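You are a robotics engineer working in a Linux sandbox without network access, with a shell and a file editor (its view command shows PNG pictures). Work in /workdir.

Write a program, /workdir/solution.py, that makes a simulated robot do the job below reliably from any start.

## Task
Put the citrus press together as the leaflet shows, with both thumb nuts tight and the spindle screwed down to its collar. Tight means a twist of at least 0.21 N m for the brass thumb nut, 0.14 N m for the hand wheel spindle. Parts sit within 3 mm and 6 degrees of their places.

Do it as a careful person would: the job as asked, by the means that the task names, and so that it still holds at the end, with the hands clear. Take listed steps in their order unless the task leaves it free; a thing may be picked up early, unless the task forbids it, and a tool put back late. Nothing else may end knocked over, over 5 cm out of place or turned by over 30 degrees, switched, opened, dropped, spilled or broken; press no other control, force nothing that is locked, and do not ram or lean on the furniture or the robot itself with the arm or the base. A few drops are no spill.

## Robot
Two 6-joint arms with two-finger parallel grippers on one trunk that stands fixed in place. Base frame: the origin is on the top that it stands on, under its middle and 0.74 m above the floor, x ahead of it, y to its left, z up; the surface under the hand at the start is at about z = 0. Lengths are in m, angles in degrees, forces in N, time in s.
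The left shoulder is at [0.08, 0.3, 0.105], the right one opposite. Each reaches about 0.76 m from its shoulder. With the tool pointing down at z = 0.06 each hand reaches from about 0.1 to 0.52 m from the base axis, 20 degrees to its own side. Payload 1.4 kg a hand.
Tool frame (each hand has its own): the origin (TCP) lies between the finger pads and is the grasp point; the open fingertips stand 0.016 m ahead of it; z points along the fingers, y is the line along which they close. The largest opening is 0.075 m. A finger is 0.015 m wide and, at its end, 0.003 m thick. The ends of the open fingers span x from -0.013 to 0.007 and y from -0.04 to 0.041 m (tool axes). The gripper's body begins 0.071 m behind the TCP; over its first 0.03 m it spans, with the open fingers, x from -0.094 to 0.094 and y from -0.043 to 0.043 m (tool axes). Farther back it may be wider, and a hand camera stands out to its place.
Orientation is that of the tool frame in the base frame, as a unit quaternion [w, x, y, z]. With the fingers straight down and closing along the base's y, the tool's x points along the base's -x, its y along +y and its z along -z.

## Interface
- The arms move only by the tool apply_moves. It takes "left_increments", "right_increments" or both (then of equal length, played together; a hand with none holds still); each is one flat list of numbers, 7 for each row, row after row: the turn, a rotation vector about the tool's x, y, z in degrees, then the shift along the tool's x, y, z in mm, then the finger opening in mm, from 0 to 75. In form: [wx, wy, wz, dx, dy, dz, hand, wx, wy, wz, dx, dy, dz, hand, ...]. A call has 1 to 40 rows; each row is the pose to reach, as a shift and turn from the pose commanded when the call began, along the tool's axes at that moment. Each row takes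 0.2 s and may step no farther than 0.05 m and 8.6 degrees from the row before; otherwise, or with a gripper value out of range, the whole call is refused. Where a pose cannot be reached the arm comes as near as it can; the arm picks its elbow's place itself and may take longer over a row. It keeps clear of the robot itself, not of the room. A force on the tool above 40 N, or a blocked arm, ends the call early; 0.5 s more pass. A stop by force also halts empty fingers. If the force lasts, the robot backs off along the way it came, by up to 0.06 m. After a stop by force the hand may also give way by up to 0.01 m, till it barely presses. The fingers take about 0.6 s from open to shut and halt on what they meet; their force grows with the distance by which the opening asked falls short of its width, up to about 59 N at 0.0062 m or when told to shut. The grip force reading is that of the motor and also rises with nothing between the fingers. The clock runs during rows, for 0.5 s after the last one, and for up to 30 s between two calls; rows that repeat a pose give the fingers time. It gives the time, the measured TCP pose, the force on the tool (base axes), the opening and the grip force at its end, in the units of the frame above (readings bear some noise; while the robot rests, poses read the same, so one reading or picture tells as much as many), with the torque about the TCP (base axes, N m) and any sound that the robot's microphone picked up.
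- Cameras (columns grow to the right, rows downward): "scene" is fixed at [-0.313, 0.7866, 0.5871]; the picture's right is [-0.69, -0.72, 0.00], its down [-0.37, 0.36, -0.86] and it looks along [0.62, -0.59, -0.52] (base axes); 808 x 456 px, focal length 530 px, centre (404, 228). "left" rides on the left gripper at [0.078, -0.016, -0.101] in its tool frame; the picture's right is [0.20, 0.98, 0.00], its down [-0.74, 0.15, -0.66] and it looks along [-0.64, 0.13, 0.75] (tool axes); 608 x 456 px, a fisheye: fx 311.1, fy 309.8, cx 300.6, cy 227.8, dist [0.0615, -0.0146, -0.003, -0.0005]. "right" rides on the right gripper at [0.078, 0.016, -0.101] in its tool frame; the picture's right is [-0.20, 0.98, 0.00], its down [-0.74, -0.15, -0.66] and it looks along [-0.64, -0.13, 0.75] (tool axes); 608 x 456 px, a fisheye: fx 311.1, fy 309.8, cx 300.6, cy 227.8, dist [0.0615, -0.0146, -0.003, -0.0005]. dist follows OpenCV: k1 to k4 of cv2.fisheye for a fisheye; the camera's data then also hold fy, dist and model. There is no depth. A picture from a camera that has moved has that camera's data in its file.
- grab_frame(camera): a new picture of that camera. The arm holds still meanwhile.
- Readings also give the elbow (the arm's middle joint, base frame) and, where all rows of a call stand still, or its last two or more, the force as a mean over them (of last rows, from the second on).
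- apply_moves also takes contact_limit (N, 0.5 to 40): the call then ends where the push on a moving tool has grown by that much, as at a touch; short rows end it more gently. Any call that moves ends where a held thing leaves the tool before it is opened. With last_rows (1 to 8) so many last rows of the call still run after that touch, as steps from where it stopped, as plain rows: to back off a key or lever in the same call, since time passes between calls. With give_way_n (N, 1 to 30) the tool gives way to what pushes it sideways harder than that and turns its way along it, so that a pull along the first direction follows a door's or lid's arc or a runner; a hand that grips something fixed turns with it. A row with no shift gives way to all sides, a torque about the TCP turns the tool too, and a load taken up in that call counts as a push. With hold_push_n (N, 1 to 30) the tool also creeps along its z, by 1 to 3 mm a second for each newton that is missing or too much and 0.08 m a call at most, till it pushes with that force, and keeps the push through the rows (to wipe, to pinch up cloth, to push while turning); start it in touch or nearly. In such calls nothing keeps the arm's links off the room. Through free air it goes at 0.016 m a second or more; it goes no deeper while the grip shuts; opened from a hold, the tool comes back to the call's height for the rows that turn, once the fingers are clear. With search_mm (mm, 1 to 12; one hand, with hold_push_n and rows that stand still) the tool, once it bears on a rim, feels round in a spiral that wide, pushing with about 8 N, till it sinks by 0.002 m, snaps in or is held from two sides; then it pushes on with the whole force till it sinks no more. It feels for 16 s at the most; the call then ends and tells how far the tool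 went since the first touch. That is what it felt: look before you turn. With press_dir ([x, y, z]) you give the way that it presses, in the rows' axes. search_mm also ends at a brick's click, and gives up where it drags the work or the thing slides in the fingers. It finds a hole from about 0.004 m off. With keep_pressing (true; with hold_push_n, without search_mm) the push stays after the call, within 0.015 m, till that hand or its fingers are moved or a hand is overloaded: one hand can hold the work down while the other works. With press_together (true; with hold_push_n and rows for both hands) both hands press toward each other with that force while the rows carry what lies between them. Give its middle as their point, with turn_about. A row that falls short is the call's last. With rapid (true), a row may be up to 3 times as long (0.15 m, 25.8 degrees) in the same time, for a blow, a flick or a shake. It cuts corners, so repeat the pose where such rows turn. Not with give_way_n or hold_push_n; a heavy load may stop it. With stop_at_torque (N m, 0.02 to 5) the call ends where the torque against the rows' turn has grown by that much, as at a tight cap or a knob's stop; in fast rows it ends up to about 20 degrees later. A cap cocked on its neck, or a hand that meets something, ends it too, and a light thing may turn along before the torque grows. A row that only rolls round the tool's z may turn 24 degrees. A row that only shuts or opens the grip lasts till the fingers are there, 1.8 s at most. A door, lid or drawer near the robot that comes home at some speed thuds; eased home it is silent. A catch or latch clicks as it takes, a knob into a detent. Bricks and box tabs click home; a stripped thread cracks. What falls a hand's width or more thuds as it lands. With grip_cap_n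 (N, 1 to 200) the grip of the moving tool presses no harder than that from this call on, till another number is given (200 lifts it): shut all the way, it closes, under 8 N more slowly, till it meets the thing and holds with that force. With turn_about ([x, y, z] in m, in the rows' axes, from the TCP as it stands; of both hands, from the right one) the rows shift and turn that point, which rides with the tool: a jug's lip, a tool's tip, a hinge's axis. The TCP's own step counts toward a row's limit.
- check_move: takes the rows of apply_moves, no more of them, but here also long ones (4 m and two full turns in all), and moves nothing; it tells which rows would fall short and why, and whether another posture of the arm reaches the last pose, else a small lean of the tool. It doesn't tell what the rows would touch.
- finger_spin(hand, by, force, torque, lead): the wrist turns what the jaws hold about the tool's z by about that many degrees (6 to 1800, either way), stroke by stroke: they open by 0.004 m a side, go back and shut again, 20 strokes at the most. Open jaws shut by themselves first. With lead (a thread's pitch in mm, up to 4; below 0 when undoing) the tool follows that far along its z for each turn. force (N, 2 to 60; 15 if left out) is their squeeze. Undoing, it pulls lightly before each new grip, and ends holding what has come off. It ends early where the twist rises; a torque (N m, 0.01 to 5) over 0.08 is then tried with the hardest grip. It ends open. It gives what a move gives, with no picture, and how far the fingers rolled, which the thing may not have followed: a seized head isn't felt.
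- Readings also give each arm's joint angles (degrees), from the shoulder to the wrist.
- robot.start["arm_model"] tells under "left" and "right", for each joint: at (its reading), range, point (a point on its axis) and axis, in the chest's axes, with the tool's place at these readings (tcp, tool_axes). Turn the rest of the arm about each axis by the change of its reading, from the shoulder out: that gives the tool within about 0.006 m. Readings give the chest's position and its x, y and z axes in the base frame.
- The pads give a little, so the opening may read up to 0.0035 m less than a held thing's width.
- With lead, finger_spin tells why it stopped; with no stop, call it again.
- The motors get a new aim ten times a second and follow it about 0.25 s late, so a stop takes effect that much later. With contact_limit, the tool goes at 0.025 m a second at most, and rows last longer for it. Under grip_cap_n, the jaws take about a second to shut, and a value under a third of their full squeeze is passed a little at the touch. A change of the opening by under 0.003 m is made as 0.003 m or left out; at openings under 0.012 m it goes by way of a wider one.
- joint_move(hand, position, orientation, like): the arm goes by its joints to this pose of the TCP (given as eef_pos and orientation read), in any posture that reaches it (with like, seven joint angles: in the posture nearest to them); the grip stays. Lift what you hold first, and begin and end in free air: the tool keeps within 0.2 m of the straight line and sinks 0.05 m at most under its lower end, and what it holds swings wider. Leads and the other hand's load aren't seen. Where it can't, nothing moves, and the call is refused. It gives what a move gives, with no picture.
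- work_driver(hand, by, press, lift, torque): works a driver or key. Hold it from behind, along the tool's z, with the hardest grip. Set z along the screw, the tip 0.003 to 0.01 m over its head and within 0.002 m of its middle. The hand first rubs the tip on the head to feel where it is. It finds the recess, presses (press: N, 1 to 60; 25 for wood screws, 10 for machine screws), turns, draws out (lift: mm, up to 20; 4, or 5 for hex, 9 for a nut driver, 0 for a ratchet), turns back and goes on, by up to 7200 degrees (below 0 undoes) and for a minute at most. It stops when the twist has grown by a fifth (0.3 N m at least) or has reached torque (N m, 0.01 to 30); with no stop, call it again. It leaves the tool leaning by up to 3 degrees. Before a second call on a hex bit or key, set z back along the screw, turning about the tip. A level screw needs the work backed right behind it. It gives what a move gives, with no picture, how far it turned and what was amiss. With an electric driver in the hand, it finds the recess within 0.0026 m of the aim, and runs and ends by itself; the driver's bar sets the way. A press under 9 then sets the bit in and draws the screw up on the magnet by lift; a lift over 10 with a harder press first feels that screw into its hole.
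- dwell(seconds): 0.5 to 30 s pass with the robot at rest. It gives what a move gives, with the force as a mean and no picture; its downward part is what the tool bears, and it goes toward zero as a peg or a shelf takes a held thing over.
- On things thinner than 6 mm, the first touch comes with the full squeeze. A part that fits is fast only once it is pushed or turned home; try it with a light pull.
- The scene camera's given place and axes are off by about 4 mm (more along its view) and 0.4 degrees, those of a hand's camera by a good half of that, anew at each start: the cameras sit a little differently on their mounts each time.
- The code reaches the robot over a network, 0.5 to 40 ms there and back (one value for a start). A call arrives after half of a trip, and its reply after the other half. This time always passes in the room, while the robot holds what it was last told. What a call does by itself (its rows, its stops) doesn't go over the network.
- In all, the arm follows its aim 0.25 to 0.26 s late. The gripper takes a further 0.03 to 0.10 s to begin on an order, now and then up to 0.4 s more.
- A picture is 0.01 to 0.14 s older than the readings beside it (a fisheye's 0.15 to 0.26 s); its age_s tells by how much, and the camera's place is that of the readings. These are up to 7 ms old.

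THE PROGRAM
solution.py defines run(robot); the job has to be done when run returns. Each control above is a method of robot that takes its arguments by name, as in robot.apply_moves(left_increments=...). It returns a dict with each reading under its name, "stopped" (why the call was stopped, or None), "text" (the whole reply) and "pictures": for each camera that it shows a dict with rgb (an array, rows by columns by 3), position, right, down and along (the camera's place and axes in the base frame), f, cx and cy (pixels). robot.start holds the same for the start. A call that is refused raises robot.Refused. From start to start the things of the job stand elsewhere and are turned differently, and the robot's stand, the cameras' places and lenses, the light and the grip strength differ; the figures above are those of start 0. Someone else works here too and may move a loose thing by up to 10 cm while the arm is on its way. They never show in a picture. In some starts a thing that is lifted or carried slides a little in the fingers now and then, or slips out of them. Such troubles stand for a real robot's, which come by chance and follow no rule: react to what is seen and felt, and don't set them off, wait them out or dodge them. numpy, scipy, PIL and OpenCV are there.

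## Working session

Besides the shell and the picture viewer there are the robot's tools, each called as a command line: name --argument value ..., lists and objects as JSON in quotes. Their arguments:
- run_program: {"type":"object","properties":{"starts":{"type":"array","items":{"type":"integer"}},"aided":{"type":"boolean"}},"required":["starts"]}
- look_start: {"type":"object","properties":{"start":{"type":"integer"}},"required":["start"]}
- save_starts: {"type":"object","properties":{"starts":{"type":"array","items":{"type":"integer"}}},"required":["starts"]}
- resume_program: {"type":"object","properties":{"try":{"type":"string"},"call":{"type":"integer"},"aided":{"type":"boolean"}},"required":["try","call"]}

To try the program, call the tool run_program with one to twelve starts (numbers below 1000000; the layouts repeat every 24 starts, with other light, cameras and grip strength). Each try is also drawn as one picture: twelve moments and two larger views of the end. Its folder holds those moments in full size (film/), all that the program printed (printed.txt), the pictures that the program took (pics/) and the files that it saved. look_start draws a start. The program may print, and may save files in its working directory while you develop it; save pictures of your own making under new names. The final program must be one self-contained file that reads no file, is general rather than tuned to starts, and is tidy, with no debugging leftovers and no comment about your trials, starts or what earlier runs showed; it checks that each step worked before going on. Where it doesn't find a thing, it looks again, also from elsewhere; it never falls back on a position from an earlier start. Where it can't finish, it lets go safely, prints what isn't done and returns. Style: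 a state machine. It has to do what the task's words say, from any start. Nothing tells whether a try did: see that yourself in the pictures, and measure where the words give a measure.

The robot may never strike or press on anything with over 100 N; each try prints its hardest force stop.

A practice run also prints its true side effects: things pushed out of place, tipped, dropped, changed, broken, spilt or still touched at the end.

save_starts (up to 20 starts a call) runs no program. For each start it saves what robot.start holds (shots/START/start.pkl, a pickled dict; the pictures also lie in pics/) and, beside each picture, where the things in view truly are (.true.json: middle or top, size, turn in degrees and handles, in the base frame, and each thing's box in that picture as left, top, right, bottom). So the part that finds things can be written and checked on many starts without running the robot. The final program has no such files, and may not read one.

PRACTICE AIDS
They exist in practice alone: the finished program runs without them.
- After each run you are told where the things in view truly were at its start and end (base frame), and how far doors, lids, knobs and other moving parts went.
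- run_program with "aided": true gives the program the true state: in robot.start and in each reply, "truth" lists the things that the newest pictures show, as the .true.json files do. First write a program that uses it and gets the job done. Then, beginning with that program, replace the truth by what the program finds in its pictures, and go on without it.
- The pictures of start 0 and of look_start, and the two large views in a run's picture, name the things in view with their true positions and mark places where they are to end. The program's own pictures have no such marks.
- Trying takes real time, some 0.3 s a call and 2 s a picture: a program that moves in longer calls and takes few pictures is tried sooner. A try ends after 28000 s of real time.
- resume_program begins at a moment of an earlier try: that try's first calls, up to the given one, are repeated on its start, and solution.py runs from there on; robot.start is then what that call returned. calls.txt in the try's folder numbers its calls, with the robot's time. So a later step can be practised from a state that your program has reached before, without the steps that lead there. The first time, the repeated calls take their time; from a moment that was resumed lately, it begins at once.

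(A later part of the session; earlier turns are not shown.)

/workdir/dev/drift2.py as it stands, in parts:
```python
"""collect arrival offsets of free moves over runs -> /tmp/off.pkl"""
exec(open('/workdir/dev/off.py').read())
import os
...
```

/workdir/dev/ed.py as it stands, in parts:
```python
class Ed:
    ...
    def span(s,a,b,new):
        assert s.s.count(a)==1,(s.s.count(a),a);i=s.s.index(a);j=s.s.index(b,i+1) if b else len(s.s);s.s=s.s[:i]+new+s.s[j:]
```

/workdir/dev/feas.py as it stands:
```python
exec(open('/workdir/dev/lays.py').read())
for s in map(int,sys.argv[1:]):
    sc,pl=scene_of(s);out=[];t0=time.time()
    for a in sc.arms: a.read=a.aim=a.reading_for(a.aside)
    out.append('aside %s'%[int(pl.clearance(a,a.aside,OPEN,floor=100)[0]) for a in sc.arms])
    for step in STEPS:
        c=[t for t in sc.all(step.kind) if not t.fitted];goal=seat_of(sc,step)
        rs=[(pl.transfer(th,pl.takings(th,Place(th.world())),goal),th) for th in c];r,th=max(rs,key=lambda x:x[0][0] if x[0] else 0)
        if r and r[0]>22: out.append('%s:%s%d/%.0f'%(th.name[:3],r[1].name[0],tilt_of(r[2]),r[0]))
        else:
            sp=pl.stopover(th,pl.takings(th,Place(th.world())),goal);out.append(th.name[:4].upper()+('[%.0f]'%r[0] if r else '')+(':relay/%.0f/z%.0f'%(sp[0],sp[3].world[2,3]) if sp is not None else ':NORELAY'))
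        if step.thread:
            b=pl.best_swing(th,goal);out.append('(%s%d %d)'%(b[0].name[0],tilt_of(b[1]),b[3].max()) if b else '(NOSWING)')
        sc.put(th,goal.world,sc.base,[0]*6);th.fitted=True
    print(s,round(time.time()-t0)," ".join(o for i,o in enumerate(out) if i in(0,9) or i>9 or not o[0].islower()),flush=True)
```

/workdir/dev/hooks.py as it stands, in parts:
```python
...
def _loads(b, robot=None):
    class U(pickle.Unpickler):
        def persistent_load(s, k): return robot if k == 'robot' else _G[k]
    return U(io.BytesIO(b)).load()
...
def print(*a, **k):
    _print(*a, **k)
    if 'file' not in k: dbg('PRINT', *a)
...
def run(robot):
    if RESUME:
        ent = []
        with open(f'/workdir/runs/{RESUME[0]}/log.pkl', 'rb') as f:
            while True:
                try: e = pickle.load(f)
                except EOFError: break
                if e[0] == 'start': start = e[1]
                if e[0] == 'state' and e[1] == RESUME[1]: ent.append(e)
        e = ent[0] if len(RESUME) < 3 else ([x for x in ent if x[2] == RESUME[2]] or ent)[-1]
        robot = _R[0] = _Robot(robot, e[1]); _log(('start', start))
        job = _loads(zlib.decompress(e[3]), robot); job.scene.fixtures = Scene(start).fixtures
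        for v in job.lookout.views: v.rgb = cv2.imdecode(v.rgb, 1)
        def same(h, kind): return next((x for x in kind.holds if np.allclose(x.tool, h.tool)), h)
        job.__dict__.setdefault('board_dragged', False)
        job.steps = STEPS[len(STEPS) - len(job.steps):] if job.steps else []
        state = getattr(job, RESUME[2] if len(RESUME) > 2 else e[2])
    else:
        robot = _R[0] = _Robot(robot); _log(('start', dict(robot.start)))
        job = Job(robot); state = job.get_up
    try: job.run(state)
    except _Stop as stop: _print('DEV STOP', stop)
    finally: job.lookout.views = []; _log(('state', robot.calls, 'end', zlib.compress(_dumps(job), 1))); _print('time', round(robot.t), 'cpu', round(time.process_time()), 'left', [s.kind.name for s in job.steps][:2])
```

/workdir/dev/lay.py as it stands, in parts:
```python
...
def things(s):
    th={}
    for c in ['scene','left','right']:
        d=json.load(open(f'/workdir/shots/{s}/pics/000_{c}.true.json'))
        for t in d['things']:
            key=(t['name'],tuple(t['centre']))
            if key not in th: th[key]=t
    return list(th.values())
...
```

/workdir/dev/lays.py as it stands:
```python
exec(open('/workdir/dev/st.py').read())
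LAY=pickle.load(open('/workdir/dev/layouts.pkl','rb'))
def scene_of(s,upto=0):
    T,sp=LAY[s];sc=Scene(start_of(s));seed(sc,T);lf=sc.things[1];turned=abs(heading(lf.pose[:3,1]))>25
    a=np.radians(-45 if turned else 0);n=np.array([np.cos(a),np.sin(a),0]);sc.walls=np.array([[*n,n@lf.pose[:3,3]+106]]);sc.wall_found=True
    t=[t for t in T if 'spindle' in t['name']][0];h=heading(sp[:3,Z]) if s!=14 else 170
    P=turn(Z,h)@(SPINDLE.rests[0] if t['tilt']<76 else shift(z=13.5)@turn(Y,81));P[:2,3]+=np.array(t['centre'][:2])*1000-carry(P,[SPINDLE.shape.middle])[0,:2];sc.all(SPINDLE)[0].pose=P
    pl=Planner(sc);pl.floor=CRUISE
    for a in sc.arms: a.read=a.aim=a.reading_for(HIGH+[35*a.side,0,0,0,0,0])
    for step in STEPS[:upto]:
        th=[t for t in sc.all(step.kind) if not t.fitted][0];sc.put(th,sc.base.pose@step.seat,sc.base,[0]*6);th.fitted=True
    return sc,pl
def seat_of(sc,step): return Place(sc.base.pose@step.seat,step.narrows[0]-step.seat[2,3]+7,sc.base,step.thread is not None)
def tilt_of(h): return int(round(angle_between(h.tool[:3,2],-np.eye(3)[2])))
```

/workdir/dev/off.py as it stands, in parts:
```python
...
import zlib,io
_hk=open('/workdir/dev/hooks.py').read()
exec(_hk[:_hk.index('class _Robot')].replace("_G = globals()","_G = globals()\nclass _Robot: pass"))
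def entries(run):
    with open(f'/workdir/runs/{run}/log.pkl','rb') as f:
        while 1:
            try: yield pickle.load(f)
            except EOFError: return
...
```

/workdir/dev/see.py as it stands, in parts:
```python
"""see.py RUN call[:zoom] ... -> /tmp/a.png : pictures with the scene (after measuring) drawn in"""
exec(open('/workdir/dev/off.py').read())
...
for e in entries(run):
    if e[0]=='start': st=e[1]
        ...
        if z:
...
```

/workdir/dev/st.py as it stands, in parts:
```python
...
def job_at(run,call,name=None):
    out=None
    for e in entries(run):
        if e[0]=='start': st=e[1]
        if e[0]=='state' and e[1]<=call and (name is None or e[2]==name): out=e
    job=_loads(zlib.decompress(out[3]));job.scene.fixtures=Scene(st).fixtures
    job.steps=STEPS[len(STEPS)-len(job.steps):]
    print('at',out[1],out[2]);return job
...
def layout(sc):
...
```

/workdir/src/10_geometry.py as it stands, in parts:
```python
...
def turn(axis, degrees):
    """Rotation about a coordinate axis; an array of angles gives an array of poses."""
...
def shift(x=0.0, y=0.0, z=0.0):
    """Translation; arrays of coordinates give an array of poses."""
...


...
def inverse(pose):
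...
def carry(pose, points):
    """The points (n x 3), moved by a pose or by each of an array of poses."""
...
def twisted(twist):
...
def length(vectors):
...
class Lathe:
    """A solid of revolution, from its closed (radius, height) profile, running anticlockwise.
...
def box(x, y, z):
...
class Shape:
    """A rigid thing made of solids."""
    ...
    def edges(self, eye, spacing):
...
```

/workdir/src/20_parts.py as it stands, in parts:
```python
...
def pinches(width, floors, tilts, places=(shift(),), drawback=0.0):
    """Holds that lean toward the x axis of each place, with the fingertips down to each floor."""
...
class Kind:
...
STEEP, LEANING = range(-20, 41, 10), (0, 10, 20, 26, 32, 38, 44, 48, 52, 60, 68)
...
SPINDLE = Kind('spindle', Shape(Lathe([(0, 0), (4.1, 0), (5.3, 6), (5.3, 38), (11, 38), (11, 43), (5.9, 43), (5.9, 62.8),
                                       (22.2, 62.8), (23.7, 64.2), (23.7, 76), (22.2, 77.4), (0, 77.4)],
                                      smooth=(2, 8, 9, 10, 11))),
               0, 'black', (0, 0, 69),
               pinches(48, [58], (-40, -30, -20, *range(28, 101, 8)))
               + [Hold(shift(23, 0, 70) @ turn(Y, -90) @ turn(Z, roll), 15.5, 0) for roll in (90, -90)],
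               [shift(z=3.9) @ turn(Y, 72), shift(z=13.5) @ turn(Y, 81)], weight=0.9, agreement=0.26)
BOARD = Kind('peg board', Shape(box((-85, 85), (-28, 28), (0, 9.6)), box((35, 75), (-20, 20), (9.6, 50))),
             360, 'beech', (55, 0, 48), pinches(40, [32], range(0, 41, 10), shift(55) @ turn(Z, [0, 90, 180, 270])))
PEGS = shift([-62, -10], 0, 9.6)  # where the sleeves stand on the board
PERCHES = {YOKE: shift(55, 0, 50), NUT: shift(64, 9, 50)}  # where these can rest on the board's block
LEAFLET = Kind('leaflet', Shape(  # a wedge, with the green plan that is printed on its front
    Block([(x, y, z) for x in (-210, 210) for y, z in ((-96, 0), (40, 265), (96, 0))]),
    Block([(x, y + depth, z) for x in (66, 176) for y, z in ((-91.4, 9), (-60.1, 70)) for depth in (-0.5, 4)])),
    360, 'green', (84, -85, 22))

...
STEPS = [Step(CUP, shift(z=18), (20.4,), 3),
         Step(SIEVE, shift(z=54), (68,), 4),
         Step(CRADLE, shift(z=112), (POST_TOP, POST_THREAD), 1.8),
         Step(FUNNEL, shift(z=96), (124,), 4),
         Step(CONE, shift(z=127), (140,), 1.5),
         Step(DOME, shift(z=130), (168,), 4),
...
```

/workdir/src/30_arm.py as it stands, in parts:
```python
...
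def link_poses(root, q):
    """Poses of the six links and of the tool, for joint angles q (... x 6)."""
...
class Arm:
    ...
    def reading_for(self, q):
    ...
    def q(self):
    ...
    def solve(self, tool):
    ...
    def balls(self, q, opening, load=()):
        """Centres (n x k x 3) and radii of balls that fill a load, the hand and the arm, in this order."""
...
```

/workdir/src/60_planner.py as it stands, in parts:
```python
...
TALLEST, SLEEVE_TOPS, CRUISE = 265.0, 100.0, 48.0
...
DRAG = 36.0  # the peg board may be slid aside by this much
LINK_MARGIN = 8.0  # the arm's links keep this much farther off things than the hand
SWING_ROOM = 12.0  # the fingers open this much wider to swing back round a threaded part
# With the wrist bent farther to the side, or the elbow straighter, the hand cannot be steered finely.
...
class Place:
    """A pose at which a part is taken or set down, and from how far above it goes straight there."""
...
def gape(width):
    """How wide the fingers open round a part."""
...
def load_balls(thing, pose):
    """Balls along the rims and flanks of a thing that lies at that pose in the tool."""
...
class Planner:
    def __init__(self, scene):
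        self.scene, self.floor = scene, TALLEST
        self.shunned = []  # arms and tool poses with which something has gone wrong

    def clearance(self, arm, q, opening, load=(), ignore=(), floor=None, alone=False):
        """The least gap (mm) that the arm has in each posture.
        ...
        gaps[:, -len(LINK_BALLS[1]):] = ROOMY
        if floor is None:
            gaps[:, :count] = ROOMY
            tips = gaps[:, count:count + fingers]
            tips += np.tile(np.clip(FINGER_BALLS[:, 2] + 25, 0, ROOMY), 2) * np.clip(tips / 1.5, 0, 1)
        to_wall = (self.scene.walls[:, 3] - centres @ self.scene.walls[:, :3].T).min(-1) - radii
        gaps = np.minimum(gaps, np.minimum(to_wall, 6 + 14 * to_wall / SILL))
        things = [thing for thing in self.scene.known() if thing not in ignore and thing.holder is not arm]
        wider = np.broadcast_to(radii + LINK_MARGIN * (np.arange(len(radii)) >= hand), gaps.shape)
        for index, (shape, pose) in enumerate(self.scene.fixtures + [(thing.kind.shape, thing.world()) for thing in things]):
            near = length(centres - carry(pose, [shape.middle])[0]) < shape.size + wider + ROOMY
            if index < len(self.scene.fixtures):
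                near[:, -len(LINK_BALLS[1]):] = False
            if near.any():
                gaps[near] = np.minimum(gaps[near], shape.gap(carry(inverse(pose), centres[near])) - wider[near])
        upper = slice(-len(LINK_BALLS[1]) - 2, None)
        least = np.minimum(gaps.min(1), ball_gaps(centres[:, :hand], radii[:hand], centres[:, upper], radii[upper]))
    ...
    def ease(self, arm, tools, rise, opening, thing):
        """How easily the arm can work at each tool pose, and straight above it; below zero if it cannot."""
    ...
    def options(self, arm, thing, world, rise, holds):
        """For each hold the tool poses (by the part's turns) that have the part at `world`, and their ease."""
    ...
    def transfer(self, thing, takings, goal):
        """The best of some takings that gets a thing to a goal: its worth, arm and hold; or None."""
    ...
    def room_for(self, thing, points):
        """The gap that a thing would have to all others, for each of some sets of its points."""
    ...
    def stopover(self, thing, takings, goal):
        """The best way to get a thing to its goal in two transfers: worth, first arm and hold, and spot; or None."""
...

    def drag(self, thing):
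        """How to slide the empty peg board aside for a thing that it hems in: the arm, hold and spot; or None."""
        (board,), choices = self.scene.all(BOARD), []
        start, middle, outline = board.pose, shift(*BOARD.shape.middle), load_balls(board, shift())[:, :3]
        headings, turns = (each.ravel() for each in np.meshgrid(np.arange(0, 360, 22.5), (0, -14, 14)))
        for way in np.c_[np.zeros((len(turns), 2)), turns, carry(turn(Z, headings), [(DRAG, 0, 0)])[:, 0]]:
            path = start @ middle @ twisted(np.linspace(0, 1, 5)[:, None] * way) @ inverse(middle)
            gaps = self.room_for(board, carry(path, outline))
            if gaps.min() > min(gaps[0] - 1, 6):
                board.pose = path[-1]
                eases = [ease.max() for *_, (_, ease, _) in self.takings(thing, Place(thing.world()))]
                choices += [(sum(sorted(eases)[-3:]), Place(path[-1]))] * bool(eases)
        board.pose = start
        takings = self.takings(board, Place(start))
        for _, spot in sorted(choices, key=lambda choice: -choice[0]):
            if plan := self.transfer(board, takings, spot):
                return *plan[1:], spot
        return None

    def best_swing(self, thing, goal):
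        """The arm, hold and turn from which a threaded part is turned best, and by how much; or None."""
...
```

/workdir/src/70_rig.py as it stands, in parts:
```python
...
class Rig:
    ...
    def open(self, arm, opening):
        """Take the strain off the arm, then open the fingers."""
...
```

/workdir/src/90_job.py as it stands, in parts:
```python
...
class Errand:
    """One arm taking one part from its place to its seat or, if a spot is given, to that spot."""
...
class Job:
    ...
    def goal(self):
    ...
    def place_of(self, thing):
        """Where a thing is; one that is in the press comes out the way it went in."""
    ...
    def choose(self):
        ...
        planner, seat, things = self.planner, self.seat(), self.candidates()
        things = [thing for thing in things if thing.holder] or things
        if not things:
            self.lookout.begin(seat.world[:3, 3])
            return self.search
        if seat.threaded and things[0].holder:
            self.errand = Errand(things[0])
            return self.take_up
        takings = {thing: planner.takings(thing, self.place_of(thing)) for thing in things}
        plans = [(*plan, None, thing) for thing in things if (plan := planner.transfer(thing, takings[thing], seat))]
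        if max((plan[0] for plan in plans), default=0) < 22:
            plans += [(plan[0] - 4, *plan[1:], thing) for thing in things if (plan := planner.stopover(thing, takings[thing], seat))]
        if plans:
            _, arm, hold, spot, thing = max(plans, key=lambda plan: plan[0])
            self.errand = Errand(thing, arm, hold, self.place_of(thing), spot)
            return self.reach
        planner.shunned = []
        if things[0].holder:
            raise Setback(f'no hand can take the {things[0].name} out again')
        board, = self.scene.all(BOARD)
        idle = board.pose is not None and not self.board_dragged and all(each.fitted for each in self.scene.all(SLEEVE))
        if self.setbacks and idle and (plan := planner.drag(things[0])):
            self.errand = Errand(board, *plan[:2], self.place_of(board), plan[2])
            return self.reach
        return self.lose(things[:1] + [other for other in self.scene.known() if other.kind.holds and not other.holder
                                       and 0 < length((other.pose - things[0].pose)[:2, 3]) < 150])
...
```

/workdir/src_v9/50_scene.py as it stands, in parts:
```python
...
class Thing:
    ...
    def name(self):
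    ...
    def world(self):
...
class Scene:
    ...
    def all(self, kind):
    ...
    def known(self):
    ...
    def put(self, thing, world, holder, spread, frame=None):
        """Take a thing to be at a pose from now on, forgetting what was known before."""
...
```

View /tmp/a.png

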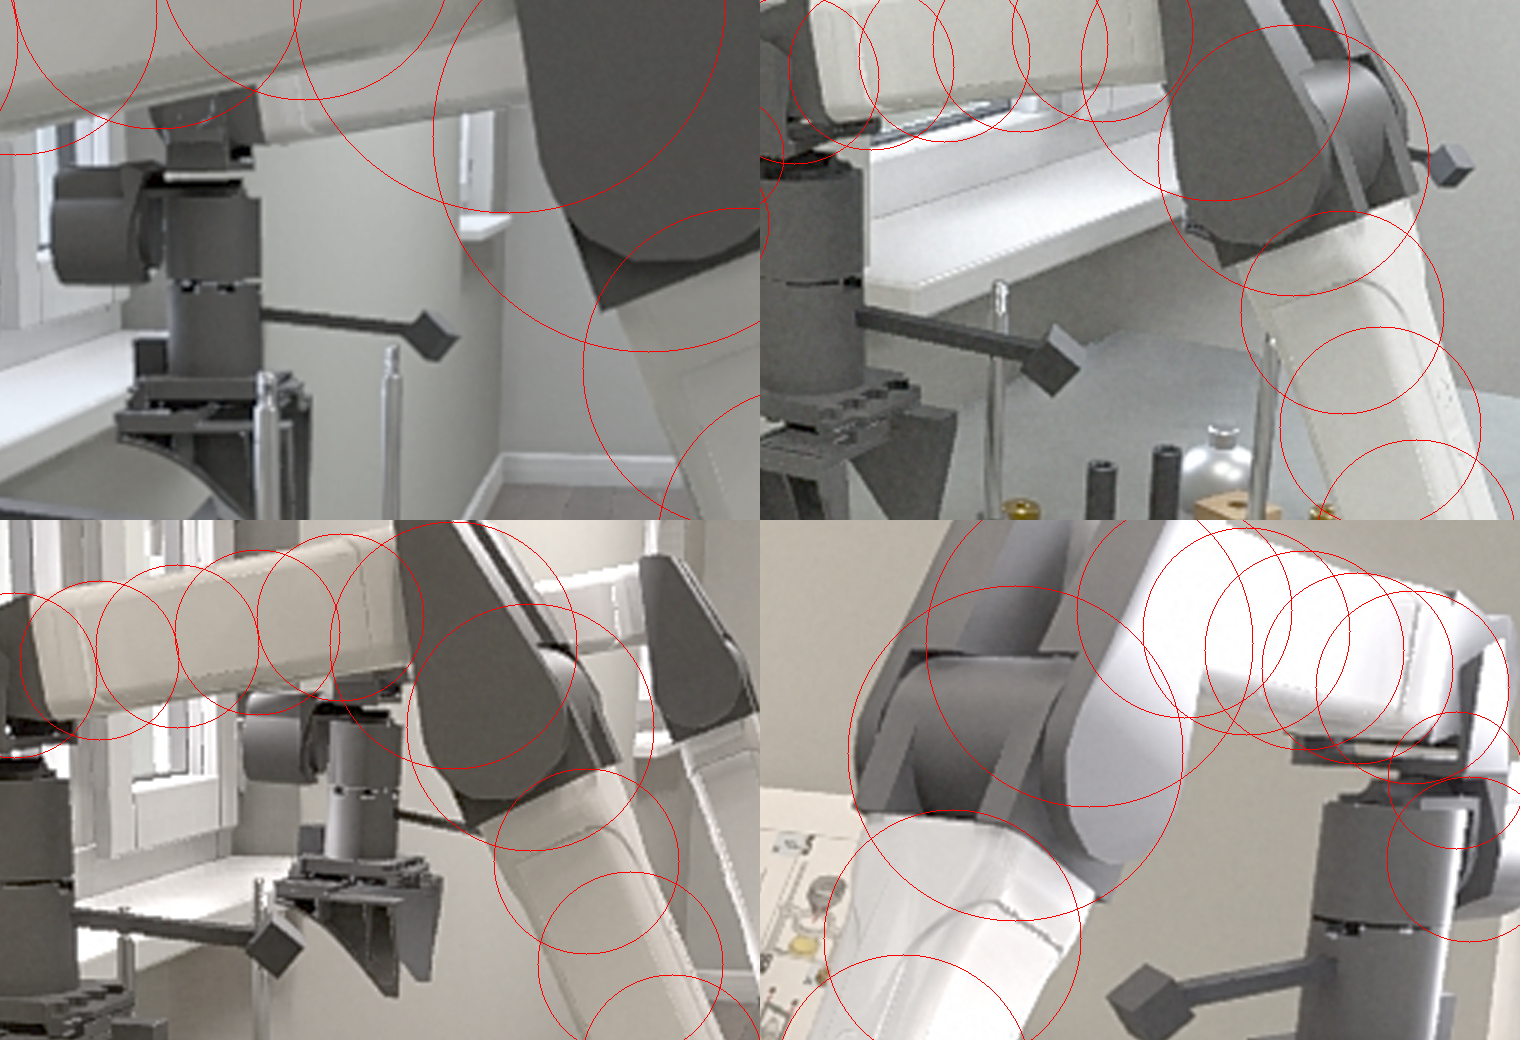

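```bash
cd /workdir; cat > /tmp/d10.py <<'E'
exec(open('/workdir/dev/off.py').read())
C=[]
for run in sorted(glob.glob('/workdir/runs/01[789]_*')):
    run=run.split('/')[-1]
    for e in entries(run):
        if e[0]=='start': st=e[1]
        if e[0]=='view':
            try: sc,v=_loads(zlib.decompress(e[2]))
            except Exception as x: break
            a=v.arm;L=link_poses(a.root,a.q)
            th=[t for t in sc.known() if t.kind is not LEAFLET and not isinstance(t.holder,Arm)]
            if not th: continue
            P=[carry(t.world(),t.kind.shape.edges(np.array([500.,0,0]),3)[0]) for t in th];N=np.concatenate([[t.name]*len(p) for t,p in zip(th,P)]);P=np.vstack(P);k=P[:,2]>60;P,N=P[k],N[k]
            if not len(P): continue
            c,r=a.balls(a.q,a.opening);c,r=c[0,-13:],r[-13:];g=length(P[:,None]-c)-r;i,j=np.unravel_index(g.argmin(),g.shape)
            if g.min()<14: C.append((g.min(),run,e[1],N[i],j,carry(inverse(L[1]),P[i:i+1])[0].round(),carry(inverse(L[2]),P[i:i+1])[0].round(),a.q[1:3].round(),(a.aim-a.read)[:3].round(1)))
for c in sorted(C,key=lambda c:c[0])[:40]: print('%.0f'%c[0],*c[1:])
E
python3 /tmp/d10.py
```

```text
-10 019_start38 487 nut 8 [ 38.  19. 276.] [ 32.  19. -24.] [52. 35.] [-0.5  2.9  0.9]
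-7 019_start38 485 nut 8 [ 41.  22. 275.] [ 41.  22. -13.] [51. 58.] [-0.1  1.   0. ]
-3 019_start38 478 nut 8 [ 46.  22. 275.] [ 38.  22. -29.] [50. 40.] [0.1 1.3 0. ]
4 019_start42 169 base 9 [ 35.  27. 187.] [ 29.  27. -80.] [32. 86.] [-0.1 -0.1  0.2]
6 019_start59 294 base 10 [ 45. -13. 161.] [ 54. -13. -98.] [26. 96.] [-0.1  0.3 -0.4]
6 019_start59 616 nut 10 [ 12.  45. 163.] [  -9.   45. -101.] [32. 78.] [-0.2  1.3 -0.7]
7 019_start47 403 base 8 [ 50.  17. 233.] [ 41.  17. -43.] [43. 75.] [ 0.   0.2 -0.1]
7 019_start59 503 yoke 9 [  6.  47. 210.] [-37.  47. -39.] [52. 40.] [ 0.4 -0.3  0.9]
7 018_start28 266 base 7 [ 63. -23. 294.] [ 69. -23.  -2.] [51. 63.] [-0.   0.4 -0.1]
7 019_start59 496 yoke 9 [  7.  47. 210.] [-21.  47. -50.] [51. 59.] [ 0.4 -0.7  0.8]
7 017_start18 293 base 9 [ 36. -30. 185.] [ 27. -30. -82.] [31. 83.] [-0.   0.3  0.1]
8 018_start31 539 nut 3 [159. -11. 357.] [183. -11.  19.] [46. 66.] [ 0.2 -0.1 -1.1]
8 017_start21 54 base 2 [223.  20. 204.] [231.  20.  19.] [ 17. 110.] [0.1 0.5 0.6]
8 019_start42 173 base 9 [ 39.  27. 186.] [ 14.  27. -86.] [31. 73.] [ 0.  -0.8 -0.2]
8 017_start21 65 base 2 [223.  18. 205.] [230.  18.  19.] [ 17. 109.] [0.1 0.7 1.3]
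8 017_start22 213 base 9 [ 48.   8. 189.] [ 12.   8. -88.] [31. 65.] [ 0.1 -0.2  0.1]
8 017_start21 79 base 2 [223.  19. 205.] [230.  19.  19.] [ 17. 110.] [0.2 0.9 1.2]
8 017_start22 209 base 9 [ 48.   9. 189.] [ 37.   9. -81.] [31. 82.] [ 0.2  0.2 -0.2]
9 018_start41 285 base 4 [121. -37. 361.] [152. -37.  32.] [51. 63.] [0.2 0.2 0.2]
9 017_start18 297 base 9 [ 38. -31. 185.] [  7. -31. -87.] [30. 69.] [-0.1 -0.  -0.1]
9 019_start59 490 yoke 9 [  3.  49. 212.] [-40.  49. -33.] [53. 37.] [ 0.6 -1.   3.8]
11 019_start59 49 base 10 [ 16.  49. 161.] [-60.  49. -85.] [34. 46.] [ 0.1 -0.1  1.8]
11 019_start45 97 base 0 [349. -33. 188.] [357. -33.   7.] [  9. 103.] [ 0.1 -0.3 -0.2]
11 019_start59 302 base 10 [ 51. -13. 159.] [  37.  -13. -111.] [24. 83.] [ 0.  -0.6 -0.1]
12 017_start20 265 base 2 [214.   2. 201.] [223.   2.  13.] [ 16. 110.] [0.  0.4 0. ]
12 017_start16 90 base 0 [395. -19. 274.] [387. -19.  79.] [ 19. 100.] [ 0.1 -0.3 -0.4]
12 017_start17 63 base 0 [391.  25. 279.] [385.  25.  70.] [19. 98.] [ 0.1 -0.3 -0.4]
12 017_start16 86 base 0 [395. -18. 274.] [388. -18.  76.] [ 19. 100.] [ 0.  -0.3 -0. ]
12 017_start17 59 base 0 [392.  23. 278.] [386.  23.  72.] [19. 99.] [ 0.  -0.2 -0.4]
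12 017_start17 62 base 0 [391.  25. 279.] [385.  25.  71.] [19. 98.] [ 0.1 -0.3 -0.4]
12 018_start34 74 base 0 [366. -25. 122.] [382. -25.  88.] [ -2. 124.] [-0.1 -0.2 -0.4]
12 018_start24 407 nut 5 [ 85. -25. 332.] [107. -25.  18.] [52. 61.] [0.  0.4 0.3]
12 017_start18 289 base 9 [ 42. -31. 184.] [ 10. -31. -90.] [29. 69.] [-0.2  0.7 -0.3]
13 019_start47 409 base 8 [ 57.  16. 231.] [ 35.  16. -55.] [41. 63.] [ 0.1 -0.5 -0.5]
13 019_start40 76 base 0 [397. -16. 272.] [387. -16.  87.] [ 19. 102.] [-0.1 -0.2 -0.3]
13 017_start17 81 base 0 [337. -30. 346.] [347. -30. -17.] [30. 73.] [-0.1 -0.4 -0.1]
13 019_start42 165 base 9 [ 46.  26. 184.] [ 22.  26. -89.] [29. 74.] [-0.4  1.2 -1.4]
13 017_start21 97 base 3 [205. -23. 221.] [209. -23.  16.] [ 21. 106.] [-0.  -0.3 -0.6]
13 019_start40 102 base 0 [343.  35. 338.] [351.  35.  -2.] [29. 78.] [-0.1  0.3 -0.3]
13 019_start40 74 base 0 [397. -17. 272.] [389. -17.  78.] [ 19. 100.] [-0.1 -0.3  0. ]
```

```bash
cd /workdir; python3 - <<'E'
exec(open('dev/ed.py').read())
with Ed('src/60_planner.py') as e:
    e.r("LINK_MARGIN = 8.0  # the arm's links keep this much farther off things than the hand\n","LINK_MARGINS = (5.0, -4.0)  # added to the bulk of the arm's links: as a rule, and where there is no other way\n")
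    e.r("self.scene, self.floor = scene, TALLEST","self.scene, self.floor, self.link_margin = scene, TALLEST, LINK_MARGINS[0]")
    e.r("radii + LINK_MARGIN * (","radii + self.link_margin * (")
    e.r('''    def drag(self, thing):''','''    def fetch(self, starts, goal):
        """The best way to get one of some things from its start to a goal: thing, arm, hold and stopover; or None."""
        for self.link_margin in LINK_MARGINS:
            takings = {thing: self.takings(thing, start) for thing, start in starts.items()}
            plans = [(plan[0], thing, *plan[1:], None) for thing in starts if (plan := self.transfer(thing, takings[thing], goal))]
            if max((plan[0] for plan in plans), default=0) < 22:
                plans += [(plan[0] - 4, thing, *plan[1:]) for thing in starts if (plan := self.stopover(thing, takings[thing], goal))]
            if plans:
                return max(plans, key=lambda plan: plan[0])[1:]
        self.link_margin = LINK_MARGINS[0]
        return None

    def drag(self, thing):''')
with Ed('src/90_job.py') as e:
    e.span("        takings = {thing: planner.takings","        planner.shunned = []\n        if things[0].holder","""        if plan := planner.fetch({thing: self.place_of(thing) for thing in things}, seat):
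            thing, arm, hold, spot = plan
            self.errand = Errand(thing, arm, hold, self.place_of(thing), spot)
            return self.reach
""")
with Ed('dev/hooks.py') as e:
    e.r("job.__dict__.setdefault('board_dragged', False)","job.__dict__.setdefault('board_dragged', False); job.planner.__dict__.setdefault('link_margin', 5.)")
with Ed('dev/st.py') as e:
    e.r("    job.steps=","    job.__dict__.setdefault('board_dragged', False); job.planner.__dict__.setdefault('link_margin', 5.)\n    job.steps=")
open('dev/feas.py','w').write('''exec(open('/workdir/dev/lays.py').read())
for s in map(int,sys.argv[1:]):
    sc,pl=scene_of(s);out=[];t0=time.time()
    for a in sc.arms: a.read=a.aim=a.reading_for(a.aside)
    for n,step in enumerate(STEPS):
        c=[t for t in sc.all(step.kind) if not t.fitted];goal=seat_of(sc,step);th=c[0]
        r=pl.fetch({t:Place(t.world()) for t in c},goal)
        if not r and n>7:
            d=pl.drag(th);out.append('DRAG' if d else 'NODRAG')
            if d: sc.all(BOARD)[0].pose=d[2].world;r=pl.fetch({t:Place(t.world()) for t in c},goal)
        if r:
            th,arm,hold,spot=r;e=max(x[2][1].max() for x in pl.takings(th,Place(th.world())) if x[0] is arm and x[1] is hold)
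            if n>7 or spot or e<22 or pl.link_margin<0: out.append('%s:%s%d/%.0f%s%s'%(th.name[:3],arm.name[0],tilt_of(hold),e,'+RELAY' if spot else '','!' if pl.link_margin<0 else ''))
        else: out.append(th.name.upper()+':NONE')
        if step.thread:
            b=pl.best_swing(th,goal);out.append('(%s%d %d)'%(b[0].name[0],tilt_of(b[1]),b[3].max()) if b else '(NOSWING)')
        sc.put(th,goal.world,sc.base,[0]*6);th.fitted=True
    print(s,round(time.time()-t0)," ".join(out),flush=True)
''')
E
(python3 dev/feas.py $(seq 0 11) > /tmp/f1a.txt &  python3 dev/feas.py $(seq 12 23) > /tmp/f1b.txt; wait); cat /tmp/f1a.txt /tmp/f1b.txt
```

```text
0 5 cra:l0/31+RELAY yok:l38/31 nut:r44/30 (r60 120) nut:l44/29 (l48 112) spi:l90/19+RELAY (l60 112)
1 5 dom:r20/31+RELAY yok:l38/31 nut:l44/30 (l44 75) nut:l48/26 (l48 112) spi:l76/30 (l68 112)
2 5 yok:l38/30 nut:l44/30 (r52 112) nut:l44/30 (l44 97) spi:l76/27 (l68 112)
3 3 yok:l38/31 nut:r44/30 (l60 120) nut:r38/31 (r48 112) spi:r76/23 (l68 112)
4 6 yok:l44/19! nut:l44/30 (l52 112) nut:r26/30+RELAY (l44 82) spi:r40/26+RELAY (l60 112)
5 29 con:r40/22 yok:l48/23 nut:r20/29+RELAY (r68 90) nut:l44/28 (l68 127) spi:r76/31 (l76 112)
6 3 yok:l48/26 nut:l44/30 (l48 105) nut:l44/29 (l48 105) spi:r84/31 (r84 112)
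7 4 yok:l32/29 nut:r44/30 (r60 120) nut:l44/29 (l48 105) spi:l90/21+RELAY (r76 120)
8 3 dom:r10/31+RELAY yok:l38/31 nut:l44/29 (l44 105) nut:l44/29 (l68 120) spi:r84/18 (l68 112)
9 4 yok:l44/30 nut:l38/31 (r60 120) nut:r44/29+RELAY (l60 112) spi:r90/21+RELAY (r76 120)
10 2 yok:r32/30 nut:r44/30 (l68 127) nut:r44/30 (r48 105) spi:r68/29 (l76 112)
11 4 yok:l38/31 nut:l44/29 (r68 120) nut:l44/23 (r68 82) NODRAG SPINDLE:NONE (r76 112)
12 4 yok:l32/30 nut:l44/29 (l44 97) nut:l38/31 (l48 97) spi:l84/25 (l60 105)
13 4 yok:l38/31 nut:l38/31 (r60 120) nut:l44/26 (l52 97) spi:r84/30 (r68 112)
14 5 yok:l38/25 nut:l44/30 (l44 105) nut:l44/30 (l52 105) spi:r40/24+RELAY (l68 97)
15 4 yok:l44/30 nut:l44/30 (l68 127) nut:l44/30 (r68 120) spi:r76/17 (l68 120)
16 4 yok:l38/30 nut:l44/29 (l44 75) nut:r44/30 (l60 120) spi:r84/30 (l76 120)
17 5 yok:l44/23+RELAY! nut:l44/30 (l68 127) nut:l48/25 (l68 82) spi:r92/18 (l68 112)
18 4 yok:l38/31 nut:r48/25 (r68 120) nut:r48/25 (l38 90) spi:r100/28+RELAY (r76 120)
19 4 yok:r44/29 nut:r44/30 (r48 112) nut:r44/30 (l68 90) spi:r60/30 (l76 120)
20 3 yok:l44/30 nut:l44/30 (l48 105) nut:l44/30 (l60 105) spi:l76/30 (l60 90)
21 3 yok:l38/31 nut:l44/29 (l48 105) nut:r38/31 (r68 127) spi:l44/25 (r76 120)
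22 5 yok:l38/31 nut:r48/25 (r68 120) nut:r38/31+RELAY (l38 97) spi:r76/31 (r76 112)
23 4 yok:l38/31 nut:l44/29 (l44 105) nut:l44/24 (r68 112) spi:l60/30 (r84 112)
```

```bash
cd /workdir; cat > /tmp/d11.py <<'E'
exec(open('/workdir/dev/lays.py').read())
sc,pl=scene_of(11,11)
if len(sys.argv)>1: job=job_at('019_start59',612,'choose');sc,pl=job.scene,job.planner;pl.floor=CRUISE
layout(sc);thing=sc.all(SPINDLE)[0];board,=sc.all(BOARD)
T=pl.takings(board,Place(board.pose));print([(a.name,tilt_of(h),round(e[1].max())) for a,h,e in T])
start, middle, outline = board.pose, shift(*BOARD.shape.middle), load_balls(board, shift())[:, :3]
headings, turns = (each.ravel() for each in np.meshgrid(np.arange(0, 360, 22.5), (0, -14, 14)))
for way in np.c_[np.zeros((len(turns), 2)), turns, carry(turn(Z, headings), [(DRAG, 0, 0)])[:, 0]]:
    path = start @ middle @ twisted(np.linspace(0, 1, 5)[:, None] * way) @ inverse(middle)
    gaps = pl.room_for(board, carry(path, outline));board.pose=path[-1]
    e=sorted([round(ease.max()) for *_, (_, ease, _) in pl.takings(thing, Place(thing.world()))])
    if e: print(way.round(),gaps.round(),e)
E
python3 /tmp/d11.py;python3 /tmp/d11.py 1
```

```text
  base       [239. 181.   0.] yaw -49 
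  leaflet    [591. 576.   0.] yaw -91 
  peg board  [531.  76.   0.] yaw -116 
  yoke       [239. 181. 214.] yaw -49 in
  sieve      [239. 181.  54.] yaw -49 in
  cone       [239. 181. 128.] yaw -49 in
  nut        [286. 127. 228.] yaw -49 in
  nut        [192. 235. 228.] yaw -49 in
  sleeve     [286. 127. 124.] yaw -49 in
  sleeve     [192. 235. 124.] yaw -49 in
  spindle    [589.  68.   4.] yaw -123 
  cradle     [239. 181. 112.] yaw -49 in
  funnel     [239. 181.  96.] yaw -49 in
  cup        [239. 181.  18.] yaw -49 in
  dome       [239. 181. 130.] yaw -49 in
  wall [[  1.   0.   0. 697.]] feet [array([ 60., 300.,  -0.]), array([  60., -300.,   -0.])]
[]
[ 0.  0.  0. 36.  0.  0.] [2. 2. 2. 2. 2.] [6, 6]
[ 0.  0.  0. 33. 14.  0.] [ 2. -1. -4. -4. -4.] [6, 6]
[  0.   0.   0. -33. -14.   0.] [ 2.  4.  8. 10. 14.] [18, 19]
[  0.   0.   0. -25. -25.   0.] [ 2.  7. 12. 18. 24.] [22, 22]
[  0.   0.   0. -14. -33.   0.] [ 2.  9. 16. 24. 32.] [22, 24]
[  0.   0.   0.  -0. -36.   0.] [ 2.  9. 18. 26. 34.] [23, 24]
[  0.   0.   0.  14. -33.   0.] [ 2.  8. 16. 24. 32.] [20, 22]
[  0.   0.   0.  25. -25.   0.] [ 2.  7. 12. 18. 24.] [17, 20]
[  0.   0.   0.  33. -14.   0.] [ 2.  4.  8. 10. 14.] [6, 6]
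[  0.   0. -14.  36.   0.   0.] [2. 3. 4. 4. 2.] [6, 6]
[  0.   0. -14.  33.  14.   0.] [ 2.  0.  0. -2. -6.] [6, 6]
[  0.   0. -14. -36.   0.   0.] [ 2.  4.  7. 12. 17.] [21, 22]
[  0.   0. -14. -33. -14.   0.] [ 2.  8. 14. 21. 30.] [13, 24, 28]
[  0.   0. -14. -25. -25.   0.] [ 2.  9. 19. 28. 39.] [18, 24, 30]
[  0.   0. -14. -14. -33.   0.] [ 2. 11. 22. 33. 43.] [18, 24, 30]
[  0.   0. -14.  -0. -36.   0.] [ 2. 12. 22. 33. 43.] [18, 24, 30]
[  0.   0. -14.  14. -33.   0.] [ 2. 11. 20. 29. 37.] [17, 24, 30]
[  0.   0. -14.  25. -25.   0.] [ 2.  9. 15. 22. 27.] [24, 24]
[  0.   0. -14.  33. -14.   0.] [ 2.  6. 10. 13. 14.] [12, 13]
[ 0.  0. 14. 36.  0.  0.] [ 2. -0. -2. -2. -2.] [6, 6]
[ 0.  0. 14. 33. 14.  0.] [ 2. -3. -6. -7. -3.] [5, 6]
[ 0.  0. 14. 25. 25.  0.] [ 2. -5. -6. -6. -6.] [5, 5]
[  0.   0.  14. -25. -25.   0.] [2. 4. 6. 6. 8.] [4, 9]
[  0.   0.  14. -14. -33.   0.] [ 2.  6. 10. 13. 15.] [16, 19]
[  0.   0.  14.  -0. -36.   0.] [ 2.  6. 12. 16. 20.] [10, 11]
[  0.   0.  14.  14. -33.   0.] [ 2.  6. 11. 16. 21.] [11, 12]
[  0.   0.  14.  25. -25.   0.] [ 2.  4.  8. 12. 17.] [6, 6]
at 612 choose
  base       [236. 183.   0.] yaw 131 
  leaflet    [591. 581.   0.] yaw -90 
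  peg board  [527.  76.  -0.] yaw -116 
  yoke       [235. 184. 214.] yaw -49 in
  sieve      [237. 183.  54.] yaw -94 in
  cone       [235. 183. 128.] yaw -4 in
  nut        [189. 238. 228.] yaw 131 in
  nut        [283. 129. 229.] yaw 131 in
  sleeve     [283. 129. 124.] yaw -147 in
  sleeve     [189. 237. 124.] yaw -34 in
  spindle    [586.  68.   4.] yaw -124 
  cradle     [235. 183. 113.] yaw -49 in
  funnel     [235. 183.  96.] yaw 26 in
  cup        [236. 183.  18.] yaw -64 in
  dome       [235. 182. 131.] yaw 93 in
  wall [[  1.  -0.   0. 697.]] feet [array([ 60., 300.,  -0.]), array([  60., -300.,   -0.])]
[]
[ 0.  0.  0. 36.  0.  0.] [1. 1. 2. 1. 1.] [4, 6]
[ 0.  0.  0. 33. 14.  0.] [ 1. -2. -4. -3. -5.] [4, 6]
[  0.   0.   0. -33. -14.   0.] [ 1.  4.  7. 10. 13.] [17, 17]
[  0.   0.   0. -25. -25.   0.] [ 1.  6. 12. 18. 24.] [21, 21]
[  0.   0.   0. -14. -33.   0.] [ 1.  8. 16. 23. 31.] [22, 24]
[  0.   0.   0.  -0. -36.   0.] [ 1.  8. 16. 25. 34.] [22, 23]
[  0.   0.   0.  14. -33.   0.] [ 1.  8. 16. 23. 31.] [19, 22]
[  0.   0.   0.  25. -25.   0.] [ 1.  6. 12. 18. 24.] [17, 19]
[  0.   0.   0.  33. -14.   0.] [ 1.  4.  7. 10. 13.] [4, 6]
[  0.   0. -14.  36.   0.   0.] [1. 2. 3. 3. 2.] [4, 6]
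[  0.   0. -14.  33.  14.   0.] [ 1. -0. -0. -3. -6.] [4, 6]
[  0.   0. -14. -36.   0.   0.] [ 1.  4.  7. 12. 17.] [20, 22]
[  0.   0. -14. -33. -14.   0.] [ 1.  7. 13. 21. 30.] [12, 24, 28]
[  0.   0. -14. -25. -25.   0.] [ 1.  9. 18. 28. 38.] [17, 24, 30]
[  0.   0. -14. -14. -33.   0.] [ 1. 10. 21. 32. 43.] [17, 24, 30]
[  0.   0. -14.  -0. -36.   0.] [ 1. 11. 21. 32. 42.] [17, 24, 30]
[  0.   0. -14.  14. -33.   0.] [ 1. 10. 20. 28. 36.] [15, 24, 29]
[  0.   0. -14.  25. -25.   0.] [ 1.  8. 15. 21. 26.] [23, 24]
[  0.   0. -14.  33. -14.   0.] [ 1.  6. 10. 12. 14.] [11, 12]
[ 0.  0. 14. 36.  0.  0.] [ 1. -1. -2. -2. -2.] [4, 6]
[ 0.  0. 14. 33. 14.  0.] [ 1. -4. -6. -7. -3.] [4, 6]
[ 0.  0. 14. 25. 25.  0.] [ 1. -6. -7. -6. -6.] [3, 5]
[  0.   0.  14. -25. -25.   0.] [1. 4. 5. 6. 7.] [2, 8]
[  0.   0.  14. -14. -33.   0.] [ 1.  6.  9. 12. 14.] [4, 16]
[  0.   0.  14.  -0. -36.   0.] [ 1.  6. 11. 16. 20.] [9, 9]
[  0.   0.  14.  14. -33.   0.] [ 1.  6. 10. 16. 20.] [10, 10]
[  0.   0.  14.  25. -25.   0.] [ 1.  4.  8. 11. 16.] [4, 6]
```

```bash
cd /workdir; python3 dev/see.py 019_start59 614:peg:3 618:peg:3 622:peg:2 625:peg:2
```

```text
614 left {'leaflet': (0.63, 23), 'peg board': (0.68, 194)}
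618 left {'base': (0.69, 113), 'leaflet': (0.68, 238), 'peg board': (0.76, 61), 'sieve': (0.47, 33), 'cradle': (0.36, 57), 'funnel': (0.38, 22), 'cup': (0.48, 29)}
622 right {'leaflet': (0.43, 202), 'peg board': (0.63, 76), 'spindle': (0.27, 53)}
625 right {'leaflet': (0.57, 197), 'peg board': (0.58, 250)}
```

View /tmp/a.png

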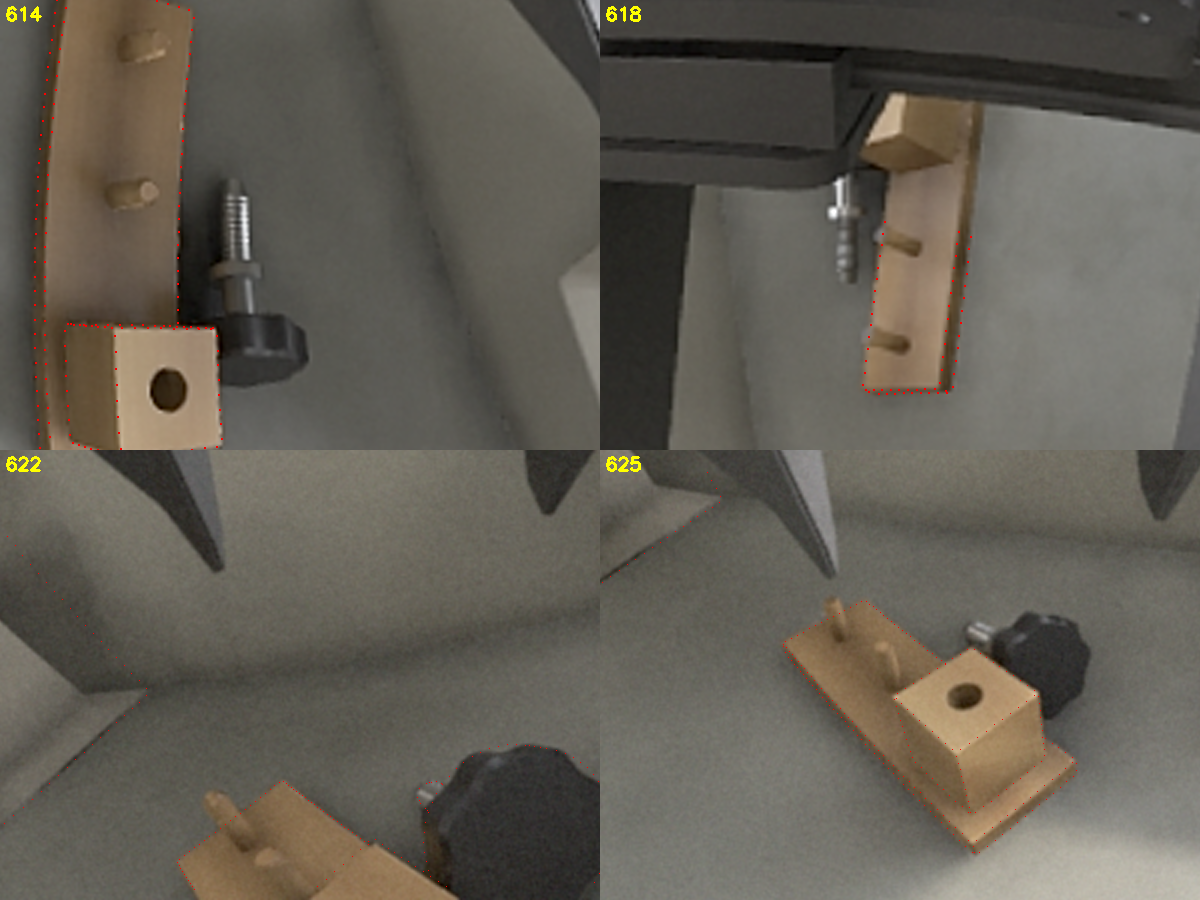

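```bash
cd /workdir; python3 - <<'E'
exec(open('dev/ed.py').read())
with Ed('src/20_parts.py') as e:
    e.span("BOARD = Kind(","PERCHES =","""PEGS = shift([-62, -10], 0, 9.6)  # where the sleeves stand on the board
BOARD = Kind('peg board', Shape(box((-85, 85), (-28, 28), (0, 9.6)), box((35, 75), (-20, 20), (9.6, 50)),
                                *(Lathe([(0, 9.6), (4, 9.6), (4, 39), (0, 39)], x) for x in PEGS[:, X, 3])),
             360, 'beech', (55, 0, 48),
             pinches(8, [12], LEANING, [peg @ turn(Z, around) for peg in PEGS for around in range(0, 360, 20)]))
""")
with Ed('src/60_planner.py') as e:
    e.r("""        takings = self.takings(board, Place(start))
""","""        takings = [(arm, hold, options) for arm, hold, options in self.takings(board, Place(start))
                   if self.clearance(arm, arm.solve(options[0]), gape(hold.width), alone=True)[0] > 1]
""")
E
python3 dev/feas.py 11;python3 dev/see.py 019_start59 614:peg:4 618:peg:4 622:peg:3 625:peg:3
```

```text
11 4 yok:l38/31 nut:l44/29 (r68 120) nut:l44/23 (r68 82) NODRAG SPINDLE:NONE (r76 112)
614 left {'leaflet': (0.63, 23), 'peg board': (0.58, 242)}
618 left {'base': (0.69, 113), 'leaflet': (0.68, 238), 'peg board': (0.64, 100), 'sieve': (0.48, 33), 'cradle': (0.36, 57), 'funnel': (0.38, 22), 'cup': (0.48, 29)}
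622 right {'leaflet': (0.43, 202), 'peg board': (0.43, 127), 'spindle': (0.28, 53)}
625 right {'leaflet': (0.57, 197), 'peg board': (0.52, 301)}
```

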